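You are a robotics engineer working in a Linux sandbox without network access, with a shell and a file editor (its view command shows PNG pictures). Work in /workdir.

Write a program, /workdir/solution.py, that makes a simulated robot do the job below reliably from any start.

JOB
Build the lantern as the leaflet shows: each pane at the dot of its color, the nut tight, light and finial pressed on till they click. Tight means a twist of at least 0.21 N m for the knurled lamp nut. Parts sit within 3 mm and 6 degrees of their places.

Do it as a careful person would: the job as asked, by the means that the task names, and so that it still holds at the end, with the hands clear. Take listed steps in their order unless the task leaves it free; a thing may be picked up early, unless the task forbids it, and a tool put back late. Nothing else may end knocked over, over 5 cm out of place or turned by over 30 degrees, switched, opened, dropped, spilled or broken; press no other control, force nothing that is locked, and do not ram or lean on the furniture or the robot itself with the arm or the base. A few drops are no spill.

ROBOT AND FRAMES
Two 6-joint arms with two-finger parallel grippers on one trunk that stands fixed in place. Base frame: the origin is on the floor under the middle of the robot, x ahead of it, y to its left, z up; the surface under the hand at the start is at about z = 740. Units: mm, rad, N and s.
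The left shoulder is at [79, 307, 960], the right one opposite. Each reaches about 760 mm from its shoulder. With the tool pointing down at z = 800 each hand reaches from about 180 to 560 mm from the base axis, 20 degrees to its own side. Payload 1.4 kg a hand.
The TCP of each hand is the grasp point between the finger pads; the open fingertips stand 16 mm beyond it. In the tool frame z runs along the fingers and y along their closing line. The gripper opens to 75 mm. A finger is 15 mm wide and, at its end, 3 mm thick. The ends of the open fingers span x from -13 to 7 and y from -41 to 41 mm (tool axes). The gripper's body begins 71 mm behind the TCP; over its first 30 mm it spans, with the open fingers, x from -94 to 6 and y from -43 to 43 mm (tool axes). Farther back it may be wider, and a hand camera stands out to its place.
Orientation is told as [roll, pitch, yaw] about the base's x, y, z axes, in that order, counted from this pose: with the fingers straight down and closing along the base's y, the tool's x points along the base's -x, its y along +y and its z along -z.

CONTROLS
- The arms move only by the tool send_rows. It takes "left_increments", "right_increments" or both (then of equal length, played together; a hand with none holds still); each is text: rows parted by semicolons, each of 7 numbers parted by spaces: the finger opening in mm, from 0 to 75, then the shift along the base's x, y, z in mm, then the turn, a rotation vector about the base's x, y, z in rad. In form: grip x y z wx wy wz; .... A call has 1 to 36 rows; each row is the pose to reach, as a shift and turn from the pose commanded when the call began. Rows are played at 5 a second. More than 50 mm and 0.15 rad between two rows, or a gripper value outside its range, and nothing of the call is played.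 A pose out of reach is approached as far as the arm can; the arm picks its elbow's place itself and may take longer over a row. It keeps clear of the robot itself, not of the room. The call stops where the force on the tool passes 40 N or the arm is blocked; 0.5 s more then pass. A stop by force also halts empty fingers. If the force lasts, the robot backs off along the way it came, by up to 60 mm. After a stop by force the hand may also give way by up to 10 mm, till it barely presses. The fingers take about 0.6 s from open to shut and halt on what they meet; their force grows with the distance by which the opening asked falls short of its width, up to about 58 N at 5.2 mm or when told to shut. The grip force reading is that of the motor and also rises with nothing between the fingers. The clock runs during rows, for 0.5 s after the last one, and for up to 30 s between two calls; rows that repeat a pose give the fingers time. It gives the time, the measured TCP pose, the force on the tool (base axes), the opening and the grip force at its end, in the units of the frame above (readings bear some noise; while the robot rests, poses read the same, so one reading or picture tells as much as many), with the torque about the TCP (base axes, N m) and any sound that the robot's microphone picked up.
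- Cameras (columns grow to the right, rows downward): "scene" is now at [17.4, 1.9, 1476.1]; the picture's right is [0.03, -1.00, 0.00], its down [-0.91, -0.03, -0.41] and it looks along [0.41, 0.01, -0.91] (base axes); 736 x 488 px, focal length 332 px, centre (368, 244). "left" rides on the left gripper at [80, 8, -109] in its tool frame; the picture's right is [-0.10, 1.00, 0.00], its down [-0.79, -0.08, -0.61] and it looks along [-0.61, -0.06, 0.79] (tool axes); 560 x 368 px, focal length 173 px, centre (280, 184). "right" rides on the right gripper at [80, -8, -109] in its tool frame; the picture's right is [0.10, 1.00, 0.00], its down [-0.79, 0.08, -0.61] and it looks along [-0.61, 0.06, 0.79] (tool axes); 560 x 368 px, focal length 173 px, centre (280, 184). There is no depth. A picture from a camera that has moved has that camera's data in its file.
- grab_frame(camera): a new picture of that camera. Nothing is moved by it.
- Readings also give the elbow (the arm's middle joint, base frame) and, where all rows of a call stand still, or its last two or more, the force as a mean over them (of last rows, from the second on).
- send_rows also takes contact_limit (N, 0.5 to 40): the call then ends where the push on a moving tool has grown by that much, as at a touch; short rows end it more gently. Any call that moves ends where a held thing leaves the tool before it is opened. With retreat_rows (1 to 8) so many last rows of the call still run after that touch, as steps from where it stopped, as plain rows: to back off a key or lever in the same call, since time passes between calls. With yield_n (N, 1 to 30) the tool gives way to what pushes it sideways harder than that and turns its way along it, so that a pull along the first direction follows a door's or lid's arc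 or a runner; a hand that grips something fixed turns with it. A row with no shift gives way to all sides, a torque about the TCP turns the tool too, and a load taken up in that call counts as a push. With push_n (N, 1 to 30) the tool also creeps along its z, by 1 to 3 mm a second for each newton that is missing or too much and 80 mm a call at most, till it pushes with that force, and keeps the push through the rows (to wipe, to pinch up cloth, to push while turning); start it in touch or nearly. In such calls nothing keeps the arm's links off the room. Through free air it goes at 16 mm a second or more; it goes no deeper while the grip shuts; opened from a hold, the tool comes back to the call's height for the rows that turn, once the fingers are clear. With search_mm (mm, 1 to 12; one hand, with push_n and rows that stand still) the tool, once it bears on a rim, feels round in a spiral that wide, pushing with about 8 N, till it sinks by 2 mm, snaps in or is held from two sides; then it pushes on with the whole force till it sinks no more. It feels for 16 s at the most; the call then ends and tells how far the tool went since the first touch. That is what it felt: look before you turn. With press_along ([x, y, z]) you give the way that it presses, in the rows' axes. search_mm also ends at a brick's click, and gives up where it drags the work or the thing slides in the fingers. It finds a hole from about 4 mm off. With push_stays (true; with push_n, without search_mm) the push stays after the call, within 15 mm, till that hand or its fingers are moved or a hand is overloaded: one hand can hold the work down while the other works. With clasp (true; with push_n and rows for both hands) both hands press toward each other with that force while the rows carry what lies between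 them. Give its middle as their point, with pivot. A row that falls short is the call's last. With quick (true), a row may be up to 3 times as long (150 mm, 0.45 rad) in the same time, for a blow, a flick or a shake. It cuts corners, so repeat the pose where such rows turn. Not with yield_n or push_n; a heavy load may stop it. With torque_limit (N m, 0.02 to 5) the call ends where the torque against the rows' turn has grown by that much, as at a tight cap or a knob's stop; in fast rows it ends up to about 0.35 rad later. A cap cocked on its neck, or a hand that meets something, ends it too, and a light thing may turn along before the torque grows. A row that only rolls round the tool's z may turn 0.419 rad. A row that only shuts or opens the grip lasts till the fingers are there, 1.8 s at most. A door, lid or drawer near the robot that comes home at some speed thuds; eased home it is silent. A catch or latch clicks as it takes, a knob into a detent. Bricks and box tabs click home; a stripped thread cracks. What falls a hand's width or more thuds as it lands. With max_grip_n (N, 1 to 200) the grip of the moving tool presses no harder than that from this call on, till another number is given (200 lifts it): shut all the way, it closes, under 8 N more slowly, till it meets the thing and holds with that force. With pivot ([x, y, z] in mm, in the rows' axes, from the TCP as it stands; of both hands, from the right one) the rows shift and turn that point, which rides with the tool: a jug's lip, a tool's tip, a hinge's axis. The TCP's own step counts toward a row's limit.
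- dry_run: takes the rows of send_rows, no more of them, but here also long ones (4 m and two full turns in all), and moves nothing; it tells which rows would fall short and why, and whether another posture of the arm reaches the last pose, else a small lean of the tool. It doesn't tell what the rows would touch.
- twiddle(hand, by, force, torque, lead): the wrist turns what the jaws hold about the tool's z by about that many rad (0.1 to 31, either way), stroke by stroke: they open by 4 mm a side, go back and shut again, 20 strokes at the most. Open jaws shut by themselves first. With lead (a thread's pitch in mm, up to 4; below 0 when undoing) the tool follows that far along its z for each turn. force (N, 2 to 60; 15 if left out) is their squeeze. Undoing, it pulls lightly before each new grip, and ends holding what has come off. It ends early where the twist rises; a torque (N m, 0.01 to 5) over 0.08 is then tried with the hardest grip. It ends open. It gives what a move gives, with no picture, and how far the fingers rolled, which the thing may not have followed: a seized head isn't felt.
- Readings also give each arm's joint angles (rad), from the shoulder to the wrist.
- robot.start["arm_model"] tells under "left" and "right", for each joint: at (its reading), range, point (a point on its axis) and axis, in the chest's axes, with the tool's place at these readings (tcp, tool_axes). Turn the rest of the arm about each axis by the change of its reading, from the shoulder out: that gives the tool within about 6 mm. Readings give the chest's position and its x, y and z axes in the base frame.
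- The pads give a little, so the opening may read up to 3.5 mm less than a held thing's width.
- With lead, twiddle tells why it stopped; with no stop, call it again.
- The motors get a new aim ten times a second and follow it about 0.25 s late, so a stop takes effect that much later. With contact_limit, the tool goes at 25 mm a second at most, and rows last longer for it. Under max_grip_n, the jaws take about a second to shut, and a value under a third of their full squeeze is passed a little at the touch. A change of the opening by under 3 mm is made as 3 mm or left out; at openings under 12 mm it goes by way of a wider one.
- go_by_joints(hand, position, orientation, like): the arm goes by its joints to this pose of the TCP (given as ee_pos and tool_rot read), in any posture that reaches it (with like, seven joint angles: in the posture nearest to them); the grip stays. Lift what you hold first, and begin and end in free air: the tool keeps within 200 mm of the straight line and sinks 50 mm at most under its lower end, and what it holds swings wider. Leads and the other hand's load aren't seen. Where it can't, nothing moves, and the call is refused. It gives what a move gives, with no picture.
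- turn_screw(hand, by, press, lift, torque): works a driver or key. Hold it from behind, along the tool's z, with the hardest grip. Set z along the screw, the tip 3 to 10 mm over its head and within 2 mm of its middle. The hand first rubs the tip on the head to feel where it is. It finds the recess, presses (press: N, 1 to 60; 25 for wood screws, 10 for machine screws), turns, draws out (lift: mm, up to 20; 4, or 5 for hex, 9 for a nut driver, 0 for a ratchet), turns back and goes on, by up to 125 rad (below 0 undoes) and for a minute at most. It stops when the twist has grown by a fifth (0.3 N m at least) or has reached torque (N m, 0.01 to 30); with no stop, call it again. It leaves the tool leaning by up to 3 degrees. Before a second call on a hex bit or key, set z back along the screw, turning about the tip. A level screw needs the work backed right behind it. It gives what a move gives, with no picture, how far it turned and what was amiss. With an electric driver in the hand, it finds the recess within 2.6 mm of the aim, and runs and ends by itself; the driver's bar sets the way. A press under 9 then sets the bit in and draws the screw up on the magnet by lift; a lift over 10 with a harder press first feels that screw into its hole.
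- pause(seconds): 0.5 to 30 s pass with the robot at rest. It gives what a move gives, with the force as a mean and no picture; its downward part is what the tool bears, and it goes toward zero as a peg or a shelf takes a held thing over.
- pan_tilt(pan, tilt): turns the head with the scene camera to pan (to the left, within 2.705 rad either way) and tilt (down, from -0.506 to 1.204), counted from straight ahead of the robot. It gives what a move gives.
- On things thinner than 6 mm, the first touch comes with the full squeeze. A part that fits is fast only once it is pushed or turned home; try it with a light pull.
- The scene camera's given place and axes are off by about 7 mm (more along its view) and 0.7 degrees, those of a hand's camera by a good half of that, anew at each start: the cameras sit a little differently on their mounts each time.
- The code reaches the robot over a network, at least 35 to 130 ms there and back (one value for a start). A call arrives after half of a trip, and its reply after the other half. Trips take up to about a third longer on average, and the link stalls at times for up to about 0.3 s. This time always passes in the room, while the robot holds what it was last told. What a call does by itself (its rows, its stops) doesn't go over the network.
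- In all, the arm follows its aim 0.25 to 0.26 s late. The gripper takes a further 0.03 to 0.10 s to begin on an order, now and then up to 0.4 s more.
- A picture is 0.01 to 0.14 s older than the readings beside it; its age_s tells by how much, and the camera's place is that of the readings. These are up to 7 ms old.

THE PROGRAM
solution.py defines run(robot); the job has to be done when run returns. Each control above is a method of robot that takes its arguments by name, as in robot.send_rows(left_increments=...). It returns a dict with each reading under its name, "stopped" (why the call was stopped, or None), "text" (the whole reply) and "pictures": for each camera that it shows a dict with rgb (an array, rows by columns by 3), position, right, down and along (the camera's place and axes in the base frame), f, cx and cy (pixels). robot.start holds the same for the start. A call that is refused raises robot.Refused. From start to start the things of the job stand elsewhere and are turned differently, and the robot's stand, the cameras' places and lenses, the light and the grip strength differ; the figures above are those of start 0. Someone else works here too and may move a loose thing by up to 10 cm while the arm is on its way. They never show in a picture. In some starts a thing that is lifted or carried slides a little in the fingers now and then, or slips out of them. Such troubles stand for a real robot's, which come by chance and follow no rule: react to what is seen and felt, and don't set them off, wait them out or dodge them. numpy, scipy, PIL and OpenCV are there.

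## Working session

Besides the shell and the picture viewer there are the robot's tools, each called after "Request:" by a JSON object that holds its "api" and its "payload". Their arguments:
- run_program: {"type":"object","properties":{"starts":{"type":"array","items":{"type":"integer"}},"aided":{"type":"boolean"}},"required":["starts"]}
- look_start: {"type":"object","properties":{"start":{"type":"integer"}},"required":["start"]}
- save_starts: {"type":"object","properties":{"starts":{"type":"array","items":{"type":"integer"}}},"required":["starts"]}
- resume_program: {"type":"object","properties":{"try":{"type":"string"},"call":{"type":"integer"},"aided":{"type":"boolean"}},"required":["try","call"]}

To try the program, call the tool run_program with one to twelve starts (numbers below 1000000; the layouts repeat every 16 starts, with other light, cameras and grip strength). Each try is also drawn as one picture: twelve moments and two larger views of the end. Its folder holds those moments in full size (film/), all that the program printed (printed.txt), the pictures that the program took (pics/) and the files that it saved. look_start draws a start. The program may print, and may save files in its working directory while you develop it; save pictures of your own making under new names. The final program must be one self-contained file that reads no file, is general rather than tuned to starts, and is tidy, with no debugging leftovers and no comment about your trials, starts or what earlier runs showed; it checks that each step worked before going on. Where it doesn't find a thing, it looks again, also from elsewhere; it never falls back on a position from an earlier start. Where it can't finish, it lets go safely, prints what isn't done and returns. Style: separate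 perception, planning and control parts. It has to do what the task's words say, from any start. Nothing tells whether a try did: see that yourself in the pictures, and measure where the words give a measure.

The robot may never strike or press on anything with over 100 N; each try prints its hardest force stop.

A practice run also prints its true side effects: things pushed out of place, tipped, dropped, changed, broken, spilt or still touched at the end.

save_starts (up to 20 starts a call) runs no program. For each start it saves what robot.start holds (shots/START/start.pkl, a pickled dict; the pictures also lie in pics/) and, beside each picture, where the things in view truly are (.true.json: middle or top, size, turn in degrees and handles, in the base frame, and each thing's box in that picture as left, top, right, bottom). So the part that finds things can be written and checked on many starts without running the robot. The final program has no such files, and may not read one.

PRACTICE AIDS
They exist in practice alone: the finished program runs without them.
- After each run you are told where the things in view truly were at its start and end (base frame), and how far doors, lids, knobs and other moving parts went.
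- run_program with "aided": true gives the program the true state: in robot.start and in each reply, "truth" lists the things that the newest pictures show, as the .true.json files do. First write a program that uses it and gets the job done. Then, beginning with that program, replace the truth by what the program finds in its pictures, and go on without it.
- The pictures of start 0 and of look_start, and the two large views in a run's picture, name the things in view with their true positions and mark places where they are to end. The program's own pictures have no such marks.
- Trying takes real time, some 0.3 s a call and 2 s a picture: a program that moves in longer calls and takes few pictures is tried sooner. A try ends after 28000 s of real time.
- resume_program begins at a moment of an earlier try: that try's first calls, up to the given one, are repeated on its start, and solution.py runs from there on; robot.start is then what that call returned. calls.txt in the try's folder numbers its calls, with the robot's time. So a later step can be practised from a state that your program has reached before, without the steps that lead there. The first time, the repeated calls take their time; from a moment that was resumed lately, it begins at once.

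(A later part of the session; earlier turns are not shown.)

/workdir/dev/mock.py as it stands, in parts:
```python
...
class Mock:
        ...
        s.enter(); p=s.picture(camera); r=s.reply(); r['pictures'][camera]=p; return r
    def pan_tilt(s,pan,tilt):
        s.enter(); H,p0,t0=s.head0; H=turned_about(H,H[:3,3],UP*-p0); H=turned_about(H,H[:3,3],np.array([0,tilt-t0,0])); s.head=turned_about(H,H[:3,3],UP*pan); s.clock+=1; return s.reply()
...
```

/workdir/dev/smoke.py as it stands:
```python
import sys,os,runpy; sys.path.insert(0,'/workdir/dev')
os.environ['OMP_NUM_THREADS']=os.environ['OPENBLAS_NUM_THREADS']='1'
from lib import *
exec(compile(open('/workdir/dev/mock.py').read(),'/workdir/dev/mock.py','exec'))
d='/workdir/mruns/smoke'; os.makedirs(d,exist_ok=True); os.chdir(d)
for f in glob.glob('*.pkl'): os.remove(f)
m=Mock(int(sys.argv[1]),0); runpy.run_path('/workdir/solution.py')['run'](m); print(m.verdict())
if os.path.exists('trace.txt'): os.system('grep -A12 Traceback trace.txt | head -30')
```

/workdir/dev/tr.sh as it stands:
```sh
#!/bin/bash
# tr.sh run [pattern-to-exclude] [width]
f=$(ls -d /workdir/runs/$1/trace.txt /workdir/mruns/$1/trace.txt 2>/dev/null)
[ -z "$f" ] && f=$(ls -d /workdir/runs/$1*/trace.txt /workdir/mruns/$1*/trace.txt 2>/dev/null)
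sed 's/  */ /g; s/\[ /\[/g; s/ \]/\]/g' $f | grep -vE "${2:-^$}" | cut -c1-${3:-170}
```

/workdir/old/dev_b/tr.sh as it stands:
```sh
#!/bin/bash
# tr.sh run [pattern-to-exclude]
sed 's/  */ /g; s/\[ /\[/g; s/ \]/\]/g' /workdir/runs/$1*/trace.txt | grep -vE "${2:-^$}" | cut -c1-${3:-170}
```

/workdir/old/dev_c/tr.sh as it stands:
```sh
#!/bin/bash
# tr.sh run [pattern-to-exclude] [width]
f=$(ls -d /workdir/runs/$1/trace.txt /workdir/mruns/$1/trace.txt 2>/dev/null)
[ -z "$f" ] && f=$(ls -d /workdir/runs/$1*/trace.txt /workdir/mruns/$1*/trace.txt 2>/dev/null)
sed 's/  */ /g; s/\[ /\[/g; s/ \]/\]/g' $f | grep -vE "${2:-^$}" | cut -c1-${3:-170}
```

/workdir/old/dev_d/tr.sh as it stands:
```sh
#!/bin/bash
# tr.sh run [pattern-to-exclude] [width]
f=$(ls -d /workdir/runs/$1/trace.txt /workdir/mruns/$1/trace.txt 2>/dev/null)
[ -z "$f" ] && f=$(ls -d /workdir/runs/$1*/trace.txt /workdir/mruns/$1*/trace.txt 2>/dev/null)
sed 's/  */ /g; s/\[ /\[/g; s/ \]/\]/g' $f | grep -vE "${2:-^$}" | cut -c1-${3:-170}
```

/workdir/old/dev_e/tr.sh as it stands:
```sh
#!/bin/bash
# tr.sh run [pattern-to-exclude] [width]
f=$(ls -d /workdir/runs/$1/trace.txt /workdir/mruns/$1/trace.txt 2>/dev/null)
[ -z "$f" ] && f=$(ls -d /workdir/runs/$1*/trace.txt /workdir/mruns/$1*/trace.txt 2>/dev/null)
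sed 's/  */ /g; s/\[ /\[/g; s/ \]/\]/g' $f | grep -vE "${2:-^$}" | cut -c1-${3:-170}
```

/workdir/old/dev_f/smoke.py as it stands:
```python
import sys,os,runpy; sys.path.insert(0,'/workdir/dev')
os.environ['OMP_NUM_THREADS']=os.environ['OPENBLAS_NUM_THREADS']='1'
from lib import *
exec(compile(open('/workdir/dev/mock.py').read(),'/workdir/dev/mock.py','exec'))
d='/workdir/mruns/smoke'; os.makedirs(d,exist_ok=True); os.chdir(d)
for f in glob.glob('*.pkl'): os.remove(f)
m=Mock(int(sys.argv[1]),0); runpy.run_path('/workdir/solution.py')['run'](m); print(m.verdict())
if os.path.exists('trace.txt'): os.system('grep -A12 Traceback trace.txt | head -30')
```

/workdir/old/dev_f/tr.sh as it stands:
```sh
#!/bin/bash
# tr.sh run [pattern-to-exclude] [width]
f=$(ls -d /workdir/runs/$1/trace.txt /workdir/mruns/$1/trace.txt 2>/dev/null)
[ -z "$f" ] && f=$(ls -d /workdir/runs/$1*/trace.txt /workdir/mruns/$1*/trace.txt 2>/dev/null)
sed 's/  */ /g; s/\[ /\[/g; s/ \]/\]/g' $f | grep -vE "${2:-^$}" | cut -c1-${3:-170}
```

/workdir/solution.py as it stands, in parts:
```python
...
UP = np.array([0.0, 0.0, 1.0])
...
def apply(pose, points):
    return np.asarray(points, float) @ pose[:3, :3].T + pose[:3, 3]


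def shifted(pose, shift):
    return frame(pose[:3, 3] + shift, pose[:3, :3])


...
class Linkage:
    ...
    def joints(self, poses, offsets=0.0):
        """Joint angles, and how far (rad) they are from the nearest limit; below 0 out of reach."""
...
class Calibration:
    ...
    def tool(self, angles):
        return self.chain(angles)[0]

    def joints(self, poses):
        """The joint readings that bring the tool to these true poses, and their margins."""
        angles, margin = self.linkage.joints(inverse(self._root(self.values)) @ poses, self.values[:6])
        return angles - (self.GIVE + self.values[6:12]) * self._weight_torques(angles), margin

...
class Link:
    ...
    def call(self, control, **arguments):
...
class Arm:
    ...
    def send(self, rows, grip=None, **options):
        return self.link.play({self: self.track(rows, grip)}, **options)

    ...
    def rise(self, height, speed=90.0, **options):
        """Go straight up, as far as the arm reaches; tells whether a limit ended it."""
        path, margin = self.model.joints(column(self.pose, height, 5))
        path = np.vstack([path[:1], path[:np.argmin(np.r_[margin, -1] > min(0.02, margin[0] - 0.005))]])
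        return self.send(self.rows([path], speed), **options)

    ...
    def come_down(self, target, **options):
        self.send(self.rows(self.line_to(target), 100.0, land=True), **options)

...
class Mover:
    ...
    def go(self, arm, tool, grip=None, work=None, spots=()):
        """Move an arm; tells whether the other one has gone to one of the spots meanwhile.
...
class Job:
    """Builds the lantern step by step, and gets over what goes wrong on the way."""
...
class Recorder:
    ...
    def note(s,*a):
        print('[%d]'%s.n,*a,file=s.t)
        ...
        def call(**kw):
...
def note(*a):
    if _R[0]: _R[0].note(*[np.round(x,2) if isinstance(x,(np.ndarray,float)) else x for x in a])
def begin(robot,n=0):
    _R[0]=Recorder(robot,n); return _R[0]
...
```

```bash
cd /workdir; cp solution.py old/solution_032.py; cat > dev/exp1.py <<'E'
POST=[( [0.716, 0.439, 1.427, 0.992, 0.353, -0.832] , [30.0, -0.3, 78.9] ),
( [0.481, 0.709, 1.093, 0.909, 0.701, -0.955] , [64.8, -0.2, 60.1] ),
( [0.892, 0.755, 0.987, 1.197, -0.883, 1.35] , [70.2, 0.5, 56.3] ),
( [0.931, 0.489, 1.353, 0.915, -0.187, 0.457] , [33.3, -0.7, 78.2] )]
def run(robot):
    robot=begin(robot); job=Job(robot); W=job.world; arm=W.arms[1]; lk=arm.model.linkage
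    for a,tip in POST:
        a=np.array(a); a[0]=-0.1; tip=np.array(tip); T=arm.model.tool(a)
        job.mover.go(arm,shifted(T,UP*15),30,[T])
        def rep(tag,a0=None):
            note(tag,apply(arm.pose,tip)-apply(T,tip),'' if a0 is None else ((arm.angles-a0)*1000).round(1))
        def down(drops,**o):
            a0=arm.angles; p0=apply(arm.pose,tip); arm.send(arm.model.joints(np.array([shifted(arm.pose,-UP*d) for d in drops]))[0],**o)
            note('   down',drops[-1],list(o),apply(arm.pose,tip)-p0,((arm.angles-a0)*1000).round(1))
        for k in range(2): arm.come_down(T); rep('land')
        for variant in range(4):
            if variant%2==0: job.link.call('pause',seconds=3); rep('paused')
            o=dict(contact_limit=10) if variant<2 else {}
            for drops in ([1.5,3.2,3.5],[1.5,3.2,3.5],[2,4,6,7]): down(drops,**o)
            arm.come_down(T); rep('land'); arm.come_down(T); rep('land')
        arm.rise(20)
E
python dev/build.py dev dev/exp1.py; sed -n 1,40p dev/build.py; python dev/smoke.py 3 | tail -3; head -12 mruns/smoke/trace.txt
```

```text
"""build.py dev|final: one self-contained solution.py"""
import sys,glob,ast,re
src=''.join(open(f).read() for f in sorted(glob.glob('/workdir/dev/p[0-9]*.py')))
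if sys.argv[1]=='final':
    lines=src.split('\n'); kill=set()
    for n in ast.walk(ast.parse(src)):
        if isinstance(n,ast.Expr) and isinstance(n.value,ast.Call) and getattr(n.value.func,'id','') in('note','dump','checkpoint'): kill|=set(range(n.lineno-1,n.end_lineno))
    src=open('/workdir/dev/head.txt').read()+'\n'.join(l for i,l in enumerate(lines) if i not in kill)
else:
    src="import os\nos.environ['OMP_NUM_THREADS']=os.environ['OPENBLAS_NUM_THREADS']='1'\nimport pickle,glob,time,sys,types\n_m=sys.modules['lib']=types.ModuleType('lib'); __name__='lib'\n"+src+open('/workdir/dev/rec.py').read()+open('/workdir/dev/x1.py').read().replace('rec.Recorder','Recorder')+open('/workdir/dev/'+(sys.argv[2] if len(sys.argv)>2 else 'devrun.py')).read()+'_m.__dict__.update(globals())\nfor _c in list(globals().values()):\n    if isinstance(_c,type) and issubclass(_c,tuple): _c.__module__="lib"\n'
compile(src,'solution.py','exec'); open('/workdir/solution.py','w').write(src); print(len(src.split('\n')),'lines')
done: finial
the lantern is built
missing [] tq 0.31 clock 863 cpu 56 calls 449 pics 192 problems 0 []
[0] mount left 0.79 [-0.07 -1.41 -2.89]
[0] mount right 0.76 [-4.62  1.97 -2.58]
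[0]   go [('left', 1, 8), ('right', 1, 8)]
[3] search base [0.82, 0.2, 0.17, 0.11] [416.97  72.06 764.  ]
[3] search roof [0.77, 0.17, 0.09] [305.51 427.91 740.  ]
[3] search post rack [0.49, 0.07] [488.51 332.72 740.  ]
[3] search pane rack [0.65, 0.37] [ 534.26 -208.58  740.  ]
[3] search light [0.59, 0.16, 0.04] [ 407.41 -126.95  740.  ]
[3] search tube [0.68] [257.08  81.44 740.  ]
[3] search cap [0.6, 0.13, 0.07] [ 331.58 -188.43  740.  ]
[3] search nut [0.69, 0.19] [273.96 -78.41 740.  ]
[3] search bead [0.59] [264.75 171.72 740.  ]Traceback (most recent call last):
  File "/workdir/dev/build.py", line 10, in <module>
    src="import os\nos.environ['OMP_NUM_THREADS']=os.environ['OPENBLAS_NUM_THREADS']='1'\nimport pickle,glob,time,sys,types\n_m=sys.modules['lib']=types.ModuleType('lib'); __name__='lib'\n"+src+open('/workdir/dev/rec.py').read()+open('/workdir/dev/x1.py').read().replace('rec.Recorder','Recorder')+open('/workdir/dev/'+(sys.argv[2] if len(sys.argv)>2 else 'devrun.py')).read()+'_m.__dict__.update(globals())\nfor _c in list(globals().values()):\n    if isinstance(_c,type) and issubclass(_c,tuple): _c.__module__="lib"\n'
                                                                                                                                                                                                                                                                                                          ~~~~^^^^^^^^^^^^^^^^^^^^^^^^^^^^^^^^^^^^^^^^^^^^^^^^^^^^^^^^^^^^^^^^^^^
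FileNotFoundError: [Errno 2] No such file or directory: '/workdir/dev/dev/exp1.py'
```

```bash
cd /workdir; python dev/build.py dev exp1.py; sed -i "s/    def pan_tilt(s,pan,tilt):/    def pause(s,seconds):\n        s.enter(); return s.reply()\n    def pan_tilt(s,pan,tilt):/" dev/mock.py; python dev/smoke.py 3 | tail -3 | cut -c1-300; head -12 mruns/smoke/trace.txt
```

```text
2702 lines
missing ['light', 'tube', 'post', 'post', 'post', 'post', 'post', 'post', 'pane', 'pane', 'pane', 'pane', 'pane', 'pane', 'roof', 'cap', 'nut', 'bead', 'finial'] tq 0.00 clock 176 cpu 1 calls 105 pics 3 problems 0 []
[0]   go [('right', 1, 18)]
[2] land [ 0.25 -0.59  0.33] 
[3] land [-0.45  0.12  0.15] 
[4] paused [-0.45  0.12  0.15] 
[5]    down 3.5 ['contact_limit'] [-0.13 -0.1  -3.5 ] [ -0.3   0.5  13.1 -13.6   0.1  -0.3]
[6]    down 3.5 ['contact_limit'] [ 0.26  0.3  -3.9 ] [  0.8   2.2  12.3 -14.8  -0.2   0.8]
[7]    down 7 ['contact_limit'] [-0.37  0.3  -7.19] [  0.7   1.4  26.6 -28.3  -0.2   0.7]
[8] land [ 0.08  0.06 -0.36] 
[9] land [-0.09 -0.04  1.14] 
[10]    down 3.5 ['contact_limit'] [ 0.16 -0.59 -4.  ] [ -1.4   2.2  12.7 -14.4   0.4  -1.5]
[11]    down 3.5 ['contact_limit'] [-0.04  0.5  -3.6 ] [  1.2   0.7  13.3 -14.4  -0.3   1.3]
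[12]    down 7 ['contact_limit'] [-0.07 -0.39 -6.99] [ -1.    2.9  23.7 -26.2   0.3  -1. ]
```

Request:
{"api": "run_program", "payload": {"starts": [34,31]}}

```text
start 34: the program ran to its end; ended at 202 s after 105 calls; force stops 0; side effects: none; picture: runs/033_start34/film.png
truly, at the start (base frame, mm): diffuser tube middle [236.0, -234.0, 770.0], turned -177.0 degrees; lantern post middle [491.0, 266.0, 807.0], turned -98.0 degrees; lantern post middle [484.0, 218.0, 807.0], turned -98.0 degrees; lantern post middle [476.0, 171.0, 807.0], turned -98.0 degrees; lantern post middle [538.0, 259.0, 807.0], turned -98.0 degrees; lantern post middle [531.0, 211.0, 807.0], turned -98.0 degrees; lantern post middle [524.0, 164.0, 807.0], turned -98.0 degrees; red resin pane middle [452.0, -266.0, 793.0], turned 19.0 degrees; orange resin pane middle [420.0, -170.0, 793.0], turned 19.0 degrees; yellow resin pane middle [474.0, -330.0, 793.0], turned 19.0 degrees; green resin pane middle [442.0, -234.0, 793.0], turned 19.0 degrees; blue resin pane middle [463.0, -298.0, 793.0], turned 19.0 degrees; purple resin pane middle [431.0, -202.0, 793.0], turned 19.0 degrees; lantern roof middle [319.0, 281.0, 751.0], turned 162.0 degrees; roof cap middle [591.0, 22.0, 745.0], turned 167.0 degrees; resin bead middle [370.0, -415.0, 749.0], turned 154.0 degrees
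truly, at the end (base frame, mm): diffuser tube middle [236.0, -234.0, 770.0], turned -177.0 degrees; lantern post middle [491.0, 266.0, 807.0], turned -98.0 degrees; lantern post middle [484.0, 218.0, 807.0], turned -98.0 degrees; lantern post middle [476.0, 171.0, 807.0], turned -98.0 degrees; lantern post middle [538.0, 259.0, 807.0], turned -98.0 degrees; lantern post middle [531.0, 211.0, 807.0], turned -98.0 degrees; lantern post middle [524.0, 164.0, 807.0], turned -98.0 degrees; red resin pane middle [452.0, -266.0, 793.0], turned 19.0 degrees; orange resin pane middle [420.0, -170.0, 793.0], turned 19.0 degrees; yellow resin pane middle [474.0, -330.0, 793.0], turned 19.0 degrees; green resin pane middle [442.0, -234.0, 793.0], turned 19.0 degrees; blue resin pane middle [463.0, -298.0, 793.0], turned 19.0 degrees; purple resin pane middle [431.0, -202.0, 793.0], turned 19.0 degrees; lantern roof middle [319.0, 281.0, 751.0], turned 162.0 degrees; roof cap middle [591.0, 22.0, 745.0], turned 167.0 degrees; resin bead middle [370.0, -415.0, 749.0], turned 154.0 degrees

start 31: the program ran to its end; ended at 200 s after 105 calls; force stops 0; side effects: none; picture: runs/033_start31/film.png
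truly, at the start (base frame, mm): diffuser tube middle [608.0, -266.0, 770.0], turned 54.0 degrees; lantern post middle [472.0, 250.0, 807.0], turned -91.0 degrees; lantern post middle [471.0, 202.0, 807.0], turned -91.0 degrees; lantern post middle [470.0, 154.0, 807.0], turned -91.0 degrees; lantern post middle [520.0, 249.0, 807.0], turned -91.0 degrees; lantern post middle [519.0, 201.0, 807.0], turned -91.0 degrees; lantern post middle [518.0, 153.0, 807.0], turned -91.0 degrees; red resin pane middle [495.0, -302.0, 793.0], turned 0.0 degrees; orange resin pane middle [495.0, -200.0, 793.0], turned 0.0 degrees; yellow resin pane middle [495.0, -370.0, 793.0], turned 0.0 degrees; green resin pane middle [495.0, -268.0, 793.0], turned 0.0 degrees; blue resin pane middle [495.0, -336.0, 793.0], turned 0.0 degrees; purple resin pane middle [495.0, -234.0, 793.0], turned 0.0 degrees; lantern roof middle [315.0, 186.0, 751.0], turned -134.0 degrees; roof cap middle [262.0, -329.0, 745.0], turned -134.0 degrees; resin bead middle [234.0, -67.0, 749.0], turned 173.0 degrees
truly, at the end (base frame, mm): diffuser tube middle [608.0, -266.0, 770.0], turned 54.0 degrees; lantern post middle [472.0, 250.0, 807.0], turned -91.0 degrees; lantern post middle [471.0, 202.0, 807.0], turned -91.0 degrees; lantern post middle [470.0, 154.0, 807.0], turned -91.0 degrees; lantern post middle [520.0, 249.0, 807.0], turned -91.0 degrees; lantern post middle [519.0, 201.0, 807.0], turned -91.0 degrees; lantern post middle [518.0, 153.0, 807.0], turned -91.0 degrees; red resin pane middle [495.0, -302.0, 793.0], turned 0.0 degrees; orange resin pane middle [495.0, -200.0, 793.0], turned 0.0 degrees; yellow resin pane middle [495.0, -370.0, 793.0], turned 0.0 degrees; green resin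 pane middle [495.0, -268.0, 793.0], turned 0.0 degrees; blue resin pane middle [495.0, -336.0, 793.0], turned 0.0 degrees; purple resin pane middle [495.0, -234.0, 793.0], turned 0.0 degrees; lantern roof middle [315.0, 186.0, 751.0], turned -134.0 degrees; roof cap middle [262.0, -329.0, 745.0], turned -134.0 degrees; resin bead middle [234.0, -67.0, 749.0], turned 173.0 degrees
```

```bash
cd /workdir; dev/tr.sh 033_start34 'paused' 120 | sed "s/\['contact_limit'\]/C/" | head -48; echo; dev/tr.sh 033_start31 'paused' 120 | sed "s/\['contact_limit'\]/C/" | sed -n 47,70p
```

```text
[0] go [('right', 1, 19)]
[2] land [0.48 1.23 3.28] 
[3] land [-1.01 -0.92 0.05] 
[5] down 3.5 C [0.98 0.6 -2.31] [2.2 1. 8. -11.8 -1.1 0.3]
[6] down 3.5 C [-1.29 -0.24 -4.08] [-1.8 0.5 15.2 -12.3 1.6 -0.1]
[7] down 7 C [1.49 0.55 -6.12] [2.6 4.1 18.6 -26.1 -1.6 -0.1]
[8] land [-1.02 -0.23 -1.65] 
[9] land [0.04 -0.1 0.23] 
[10] down 3.5 C [-0.46 -0. -3.5] [0.1 2.8 9.4 -9.2 -0.1 -0.9]
[11] down 3.5 C [0.58 -0.41 -2.81] [-0.1 1.5 9.1 -12.1 -1.3 0.4]
[12] down 7 C [0.3 0.67 -6.29] [1.1 0.9 24.2 -27.3 0.8 0.8]
[13] land [-0.04 -1.41 -1.07] 
[14] land [-0.26 -0.14 -1.37] 
[16] down 3.5 [] [0.43 0.05 -2.31] [0.6 1.6 6.9 -9.1 -0.5 -0.2]
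[17] down 3.5 [] [-0.74 0.01 -3.09] [-0.9 0.1 12. -10.2 1.6 -1.5]
[18] down 7 [] [0.35 -0.4 -6.2] [-0.1 2.1 21.7 -25.4 -1.3 0.4]
[19] land [-0.87 0.46 -0.83] 
[20] land [0.77 0.86 -0.54] 
[21] down 3.5 [] [0.52 0.35 -2.01] [1.3 1.9 5.2 -7.6 -0.5 -0.5]
[22] down 3.5 [] [-0.84 -0.1 -3.89] [-0.3 -0.5 16. -14.2 -0.3 0.2]
[23] down 7 [] [1.03 0.22 -7.] [0.6 5.5 20.1 -26.6 0.5 -0.9]
[24] land [-1.13 -0.39 -0.18] 
[25] land [-0.83 0.41 0.36] 
[26] go [('right', 1, 13)]
[28] land [0.12 0.33 0.21] 
[29] land [-0.89 1.25 0.02] 
[31] down 3.5 C [0.74 -1.25 -0.91] [-1.7 -0.1 3.9 -5.6 -0.9 -2.1]
[32] down 3.5 C [0.25 0.16 -3.31] [-0.5 0.1 13.7 -15. 1.8 0.4]
[33] down 7 C [-0.79 0.65 -7.98] [2.1 -1.5 33.6 -32.2 -2.5 1.5]
[34] land [1.34 -0.74 1.1] 
[35] land [-2.05 1.01 -2.74] 
[36] stopped: stopped in row 3 (right hand): the force on the tool changed by as much as was asked; the commanded pose n
[36] down 3.5 C [0.06 0.6 -3.1] [1.3 -0.1 12.5 -13.4 -0.5 1.5]
[37] down 3.5 C [-2.88 0.53 -3.73] [0.2 0.8 11.2 -2.2 0.5 0.2]
[38] down 7 C [0.3 -0.48 -4.91] [-1.1 0.9 18.4 -19.7 0.9 -1.9]
[39] land [-1.6 2.38 -1.95] 
[40] land [0.02 -0.21 -2.39] 
[42] down 3.5 [] [-0.54 -0.03 -3.39] [-0.5 -0.1 13.4 -11.6 1. -0.8]
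[43] down 3.5 [] [0.47 0.07 -2.41] [0.9 -1.7 12.7 -14.5 -1.9 1.5]
[44] down 7 [] [0.03 -0.25 -5.7] [-0.8 0.4 22.3 -23.2 1. -1.]
[45] land [-0.32 0.37 -1.07] 
[46] land [-0.04 0.19 -0.68] 
[47] down 3.5 [] [0.17 0.39 -2.31] [0.2 -2.3 13.9 -13.9 1.2 0.2]
[48] down 3.5 [] [0.45 -0.12 -4.11] [0.5 -1.4 19.1 -20.8 -1.7 1.]
[49] down 7 [] [0.04 -0.1 -5.7] [0.4 1.4 19.9 -21.1 -1.1 -0.6]
[50] land [-1.21 -0.68 -2.55] 
[51] land [2.29 -0.39 1.48] 
[52] go [('right', 1, 30)]

[52] go [('right', 1, 30)]
[55] land [-0.59 0.59 -0.24] 
[56] land [0.36 -0.33 1.55] 
[58] down 3.5 C [-0.58 0.01 -4.9] [-0. -1.7 22.2 -19.2 -0.1 -1.5]
[59] down 3.5 C [0.99 -0.7 -2.91] [-1.3 2.3 7.7 -11.8 0.1 0.9]
[60] down 7 C [-1.27 0.61 -7.19] [1.2 -1.1 30.1 -23.9 -0.5 0.9]
[61] land [-0.03 -0.75 -1.26] 
[62] land [-0.56 0.81 1.25] 
[63] down 3.5 C [-0.15 -0.01 -3.] [-0.4 3.6 5. -4.9 0.6 1.4]
[64] down 3.5 C [0.47 -0.58 -3.71] [-0.8 -1.8 18.5 -19.2 -0.7 -0.1]
[65] down 7 C [-0.3 -0.09 -7.3] [-0.2 -1. 30.6 -29.2 -0. -1.]
[66] land [-0.43 -0.5 -0.04] 
[67] land [0.88 -1.6 -0.06] 
[69] down 3.5 [] [0.38 0.42 -2.4] [1.3 -2.2 13.8 -13.5 -0.8 -0.7]
[70] down 3.5 [] [-1.18 0.1 -4.5] [-0.3 -0.5 18. -13. 0.5 0.8]
[71] down 7 [] [0.44 -0.28 -6.3] [-0.2 -3.4 31.6 -32.5 -0.5 -2.3]
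[72] land [0.63 1.27 -2.25] 
[73] land [-0.94 1.15 -0.54] 
[74] down 3.5 [] [0.54 -0.88 -1.41] [-1.4 -1.3 8.5 -11.4 -0.4 -2.9]
[75] down 3.5 [] [-0.04 0.3 -3.1] [0.6 -0.8 13.7 -12.1 -0.1 1.]
[76] down 7 [] [-0.52 0.71 -8.4] [1.5 -1.3 35.4 -32.2 -0.2 -0.7]
[77] land [1.01 0.35 1.95] 
[78] land [0.87 0.19 -2.67] 
[79] go [('right', 1, 18)]
```

```bash
cd /workdir; dev/tr.sh 032_start34 'fit|settle|stopped' 130 | awk -F'[][]' '$2>=244 && $2<=296' | cut -c1-125; cat tmp/a5.py
```

```text
[244] seat post 2 0.56 [-0.04 0.48 -0.03 -0.01 0. 0.01]
[244] checkpoint
[244] MOVE carry pane right 3.3 tilt 25.0 from [485.58 -327.48 746.] to [359.56 12.06 764.] stage clock 408.6
[244] go [('right', 2, 23)]
[246] aim pane 0.45 [736] [-6.86 0.36 -0.76 -0. -0. 0.]
[246] own 0.59 [113] [-0.03 -0.23 -0.08 -0. -0. -0.]
[248] aim pane 0.43 [709] [0.08 0.18 0.13 0. 0. 0.]
[248] own 0.52 [113] [-0.16 0.09 -0.11 0. -0. -0.]
[250] shut [-0.24 -1.05 0.22] F [0.4 0.2 3.2] T [0.06 0.13 0.04] gap 3.2/56 
[251] go [('left', 2, 12), ('right', 3, 22)]
[254] measure 0.65 0.6 slid [1.01 0.14 0.] dG [-1.88 -0.34 -0.23 0. 0.02 -0.] drift [0.29 -0.45 -0.15]
[254] align 96 [-4.72 -1.07 13.1] [-1.75 0.58 0.19]
[258] measure 0.65 0.6 slid [0.16 0.1 0.] dG [-0.02 -0.05 0.23 0. -0. -0.] drift [0.41 -0.35 0.51]
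[258] align 96 [0.44 0.49 1.07] [0.24 -0.21 0.]
[260] felt [0.94 4.83 94.41] F [0.2 -0.1 7.1] T [0.15 -0.05 0.03] gap 3.2/56 the right tool went since the first touch: [-2.5
[263] measure 0.66 0.57 slid [-0.44 1.12 -0.] dG [-0.47 -0.16 -1.76 0. -0. 0.] drift [1.63 -0.81 0.98]
[263] at [9.21 11.26 97.29]
[263] blocked 1 Gate(height=96.0, tolerance=0.7)
[263] align 96 [9.21 11.26 -2.21] [4.67 -3.98 0.35]
[270] measure 0.66 0.59 slid [0.47 -0.76 -0.] dG [-0.01 -0.16 -0.21 0. 0. -0.01] drift [0.45 0.05 0.66]
[270] align 96 [-1.17 1.25 0.67] [-0.19 -0.25 0.47]
[275] measure 0.65 0.58 slid [0.09 -0.06 -0.] dG [-0.09 0.05 -0.16 -0. 0. -0.] drift [0.56 -0.14 0.43]
[275] align 96 [-0.43 0.18 -1.42] [0.03 -0.1 0.01]
[277] felt [3.26 12.9 95.99] F [-0.1 -0.4 7.] T [0.26 -0.14 0.05] gap 3.2/56 the right tool went since the first touch: [-1.0
[280] measure 0.63 0.57 slid [-0.36 0.96 0.] dG [0.21 0.27 0.32 -0. -0.01 0.] drift [1.58 -0.45 0.59]
[280] at [5.87 15.11 97.09]
[280] blocked 2 Gate(height=96.0, tolerance=0.7)
[280] go [('left', 1, 16)]
[283] measure 0.58 0.52 slid [0.5 -0. 0.] dG [0.04 -0.05 -0.27 0. 0.01 0.] drift [2.19 -0.65 0.7]
[283] align 96 [6.37 14.84 -1.86] [3.1 -1.92 0.65]
[287] measure 0.57 0.59 slid [0.56 -1.02 -0.] dG [-0.25 -0.22 0.06 0. -0. -0.] drift [1.07 -0.09 0.65]
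[287] align 96 [-1.93 1.87 -0.14] [0.26 -0.1 0.05]
[291] measure 0.65 0.59 slid [0.19 -0.03 -0.] dG [0.01 0.08 -0.25 -0. 0. 0.] drift [1.01 -0.26 0.46]
[291] align 96 [-0.16 -0.95 0.15] [-0.22 -0.29 -0.24]
[293] felt [3.11 11.69 96.15] F [0. -0.4 7.] T [0.2 -0.08 0.02] gap 3.2/56 the right tool went since the first touch: [-1.6, 
[296] measure 0.63 0.53 slid [-0.61 0.79 0.] dG [0.24 0.2 0.18 -0. -0. 0.01] drift [2.22 -0.78 0.9]
[296] at [8.29 16.52 97.33]
[296] blocked 3 Gate(height=96.0, tolerance=0.7)
[296] align 96 [7.8 15.88 -2.17] [3.85 -2.66 0.09]
import sys; sys.path.insert(0,'/workdir/dev')
from lib import *
def sheet(run,ns,half=(95,75),sc=3):
    rows=[]
    for d in cases(run,'measure'):
        if d['n'] not in ns: continue
        vs=scene(d); mount=d['mounts'][0]
        seen=fit_load(vs,d['kind'],d['in_tool'],mount,d['landmarks'],d['things'],d['slide'])
        held=Thing(d['kind'],seen.tool@seen.in_tool)
        print(d['n'],seen.part,seen.marks,held.pose[:3,3])
        rows.append(np.hstack([overlay(v,[held],d['things']+[held],sc,half,held.middle+UP*(15 if d['kind']=='pane' else 0),label=d['n']) for v in vs]))
    cv2.imwrite('tmp/o.png',np.vstack(rows))
if __name__=='__main__': sheet(sys.argv[1],[int(x) for x in sys.argv[2:]])
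```

```bash
cd /workdir; ls; wc -l dev/p*.py; cat dev/p7_control.py
```

```text
dev
mruns
old
pics
runs
shots
solution.py
start0
tmp
   244 dev/p1_geom.py
   219 dev/p2_arm.py
   199 dev/p3_vision.py
   219 dev/p4_parts.py
   159 dev/p5_see.py
   200 dev/p5b_find.py
   450 dev/p6_plan.py
   211 dev/p7_control.py
   555 dev/p8_skills.py
   140 dev/p9_job.py
  2596 total


# =============================================================================
# Control, part 1: the link to the robot, and the arms.
# =============================================================================

class Trouble(Exception):
    """A step did not go as planned."""


class Link:
    """Passes calls to the robot and keeps its latest readings."""

    MOST_ROWS = 36

    def __init__(self, robot):
        self.robot, self.readings = robot, robot.start
        self.clicks = 0

    def call(self, control, **arguments):
        try:
            self.readings = getattr(self.robot, control)(**arguments)
        except self.robot.Refused as refusal:
            raise Trouble(f"{control} was refused: {refusal}") from refusal
        self.clicks += any(line.startswith("heard") and ("snap" in line or "click" in line)
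                           for line in self.readings["text"].splitlines())
        return self.readings

    def picture(self, camera):
        return View(self.robot.grab_frame(camera=camera)["pictures"][camera])

    def play(self, tracks, **options):
        """Play each arm's rows of grip and joint angles, as steps from its present pose; tells whether a limit ended it."""
        count, widest = max(map(len, tracks.values())), 0.149 * (3 if options.get("quick") else 1)
        tracks = {arm: track[np.minimum(np.arange(count), len(track) - 1)] for arm, track in tracks.items()}
        poses = {arm: np.concatenate([[arm.read_pose], arm.model.linkage.chain(track[:, 1:])[0]])
                 for arm, track in tracks.items()}
        done = 0
        while done < count:
            steps = {arm: increments(poses[arm][done:done + self.MOST_ROWS + 1], widest) for arm in tracks}
            taken, texts = min(map(len, steps.values())), {}
            for arm, track in tracks.items():
                rows = np.c_[track[done:done + taken, 0], steps[arm][:taken]]
                texts[arm.name + "_increments"] = ";".join(" ".join(f"{value:.4f}" for value in row) for row in rows)
                arm.grip = rows[-1, 0]
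            reply = self.call("send_rows", **texts, **options)
            done += taken
            for arm in tracks:
                if arm.load and not arm.holds:
                    raise Trouble(f"the {arm.load.kind} has left the {arm.name} hand")
            if reply["stopped"] and options.keys() & {"contact_limit", "torque_limit", "search_mm"}:
                return True
            if reply["stopped"]:
                raise Trouble(f"an arm was held up: {reply['stopped']}")
            if "out of reach" in reply["text"] and "push_n" not in options and any(
                    length((arm.read_pose - poses[arm][done])[:3, 3]) > 15 for arm in tracks):
                raise Trouble("an arm fell short of its aim")
        return False


def increments(poses, widest):
    """Steps from the first pose to the others, for as long as their turns differ by less than widest."""
    steps = [np.zeros(6)]
    for pose in poses[1:]:
        step = difference(pose, poses[0])
        if length(step[3:] - steps[-1][3:]) > math.pi:
            step[3:] -= 2 * math.pi * unit(step[3:])
        if len(steps) > 1 and length(step[3:] - steps[-1][3:]) > widest:
            break
        steps.append(step)
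    return np.array(steps[1:])


class Arm:
    """One arm. Poses are true ones as far as they are known; joint angles are as the motors read them."""

    LEAD = np.array([10, 14, 14, 26, 16, 16]) * 1e-3

    def __init__(self, link, name):
        self.link, self.name, self.side = link, name, SIDES[name]
        self.model = Calibration(self.side, link.readings["chest position"])
        self.grip = min(self.gap, Hand.OPEN)
        self.load, self.in_tool, self.width = None, None, 0.0
        self.drift = np.eye(4)
        self.told_mount = inverse(self.read_pose) @ View(link.readings["pictures"][name]).told

    def reading(self, key):
        return self.link.readings[f"{self.name}_{key}"]

    @property
    def read_pose(self):
        return frame(self.reading("ee_pos"), Rotation.from_euler("xyz", self.reading("tool_rot")).as_matrix() @ TOOL_DOWN)

    @property
    def angles(self):
        return self.model.linkage.joints(self.read_pose)[0]

    @property
    def pose(self):
        return self.model.tool(self.angles)

    @property
    def gap(self):
        return float(self.reading("finger_gap"))

    @property
    def holds(self):
        return self.gap > self.width - min(6.0, 0.7 * self.width)

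    @property
    def carried(self):
        return (self.load.shape, self.in_tool) if self.load else None

    @property
    def load_pose(self):
        """The held part's pose, put right by the drift that the latest pictures showed."""
        return self.drift @ self.pose @ self.in_tool

    def picture(self):
        view = self.link.picture(self.name)
        view.angles = self.model.linkage.joints(view.told @ inverse(self.told_mount))[0]
        view.tool = self.model.tool(view.angles)
        view.pose = view.tool @ self.model.mount()
        view.blockers = [(Hand.shape(self.side, round(self.gap)), inverse(self.model.mount()), 1.5)]
        return view

    def track(self, rows, grip=None):
        return np.c_[np.full(len(rows), np.clip(self.grip if grip is None else grip, 0, Hand.OPEN)), rows]

    def send(self, rows, grip=None, **options):
        return self.link.play({self: self.track(rows, grip)}, **options)

    def still(self, count):
        return np.tile(self.angles, (count, 1))

    def paced(self, path, speed):
        """Rows that follow a finely sampled path of joint angles at speed (mm/s), easing in and out."""
        poses = self.model.linkage.chain(path)[0]
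        steps = np.array([difference(b, a) for a, b in zip(poses, poses[1:])])
        turns = np.maximum(np.linalg.norm(steps[:, 3:], axis=1), np.abs(np.diff(path, axis=0)).max(axis=1))
        progress = np.r_[0, np.cumsum(np.maximum(np.linalg.norm(steps[:, :3], axis=1) * 5 / speed, turns / 0.135) + 1e-9)]
        pace = np.ones(math.ceil(progress[-1]))
        if len(pace) > 2:
            pace = np.r_[0.4, pace[1:], 0.6, 0.25]
        marks = np.cumsum(pace) / pace.sum() * progress[-1]
        return np.column_stack([np.interp(marks, progress, joint) for joint in path.T])

    def rows(self, legs, speed, land=False):
        """Rows along the legs. To land is to end from above, each joint always from the same side,
        so that its friction repeats and the next step can make up for it."""
        there = legs[-1][-1]
        way, ending = np.zeros(6), [0.0]
        if land:
            way = self.model.joints(shifted(self.model.tool(there), UP * 8))[0] - there
            way, ending = np.copysign(np.maximum(np.abs(way), self.LEAD), way + 1e-3), [1, 1, 0.6, 0.25, 0, 0, 0]
        legs = legs[:-1] + [legs[-1] + np.linspace(0, 1, len(legs[-1]))[:, None] * way]
        return np.vstack([self.paced(leg, speed) for leg in legs] + [there + np.outer(ending, way)])

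    def line_to(self, target):
        path, margin = self.model.joints(straight_line(self.pose, target))
        if margin[1:].min() < min(0.0, margin[0]):
            raise Trouble(f"the {self.name} arm cannot go straight there")
        return [path]

    def open(self, gap):
        self.load = None
        self.send(self.still(2), gap)

    def rise(self, height, speed=90.0, **options):
        """Go straight up, as far as the arm reaches; tells whether a limit ended it."""
        path, margin = self.model.joints(column(self.pose, height, 5))
        path = np.vstack([path[:1], path[:np.argmin(np.r_[margin, -1] > min(0.02, margin[0] - 0.005))]])
        return self.send(self.rows([path], speed), **options)

    def lower(self, depth):
        """Go straight down by depth, very slowly at first, or till something is in the way."""
        if depth > 0:
            drops = np.r_[1.5, 3.2, 5.0, 7.0, np.arange(10, depth - 4, 5), depth - 3, depth - 1, depth]
            rows, margin = self.model.joints(np.array([shifted(self.pose, -UP * drop) for drop in np.unique(drops.clip(0, depth))]))
            if margin.min() < 0:
                raise Trouble(f"the {self.name} arm cannot go straight down")
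            self.send(rows, contact_limit=10)

    def come_down(self, target, **options):
        self.send(self.rows(self.line_to(target), 100.0, land=True), **options)

    def settle(self, target, point, tolerance, tries=6):
        """Come down again and again till a point of the tool is that near its place, seen from above."""
        for attempt in range(tries):
            self.come_down(nudged(self.pose, difference(target, self.pose) * (1.0 if attempt < 2 else 0.6)))
            miss = apply(self.pose, point) - apply(target, point)
            note('   settle', miss)
            if length(miss[:2]) < tolerance * (1 + attempt / tries) and abs(miss[2]) < 1.5:
                break

    def pushing(self, force):
        """Options with which the tool creeps truly downward till it pushes with that force."""
        here, below = self.model.linkage.chain(self.model.joints(np.array([self.pose, shifted(self.pose, -UP)]))[0])[0]
        return {"push_n": force, "press_along": unit((below - here)[:3, 3]).round(4).tolist()}

    def press(self, forces, clicks):
        """Push down with each force in turn for as long as the tool sinks, till the link has heard more than so many clicks."""
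        for force in forces:
            for _ in range(4):
                if self.link.clicks > clicks:
                    return
                before = self.pose[2, 3]
                self.send(self.still(6), **self.pushing(force))
                note('   press', force, self.pose[2, 3] - before, brief(self))
                if before - self.pose[2, 3] < 3:
                    break
```

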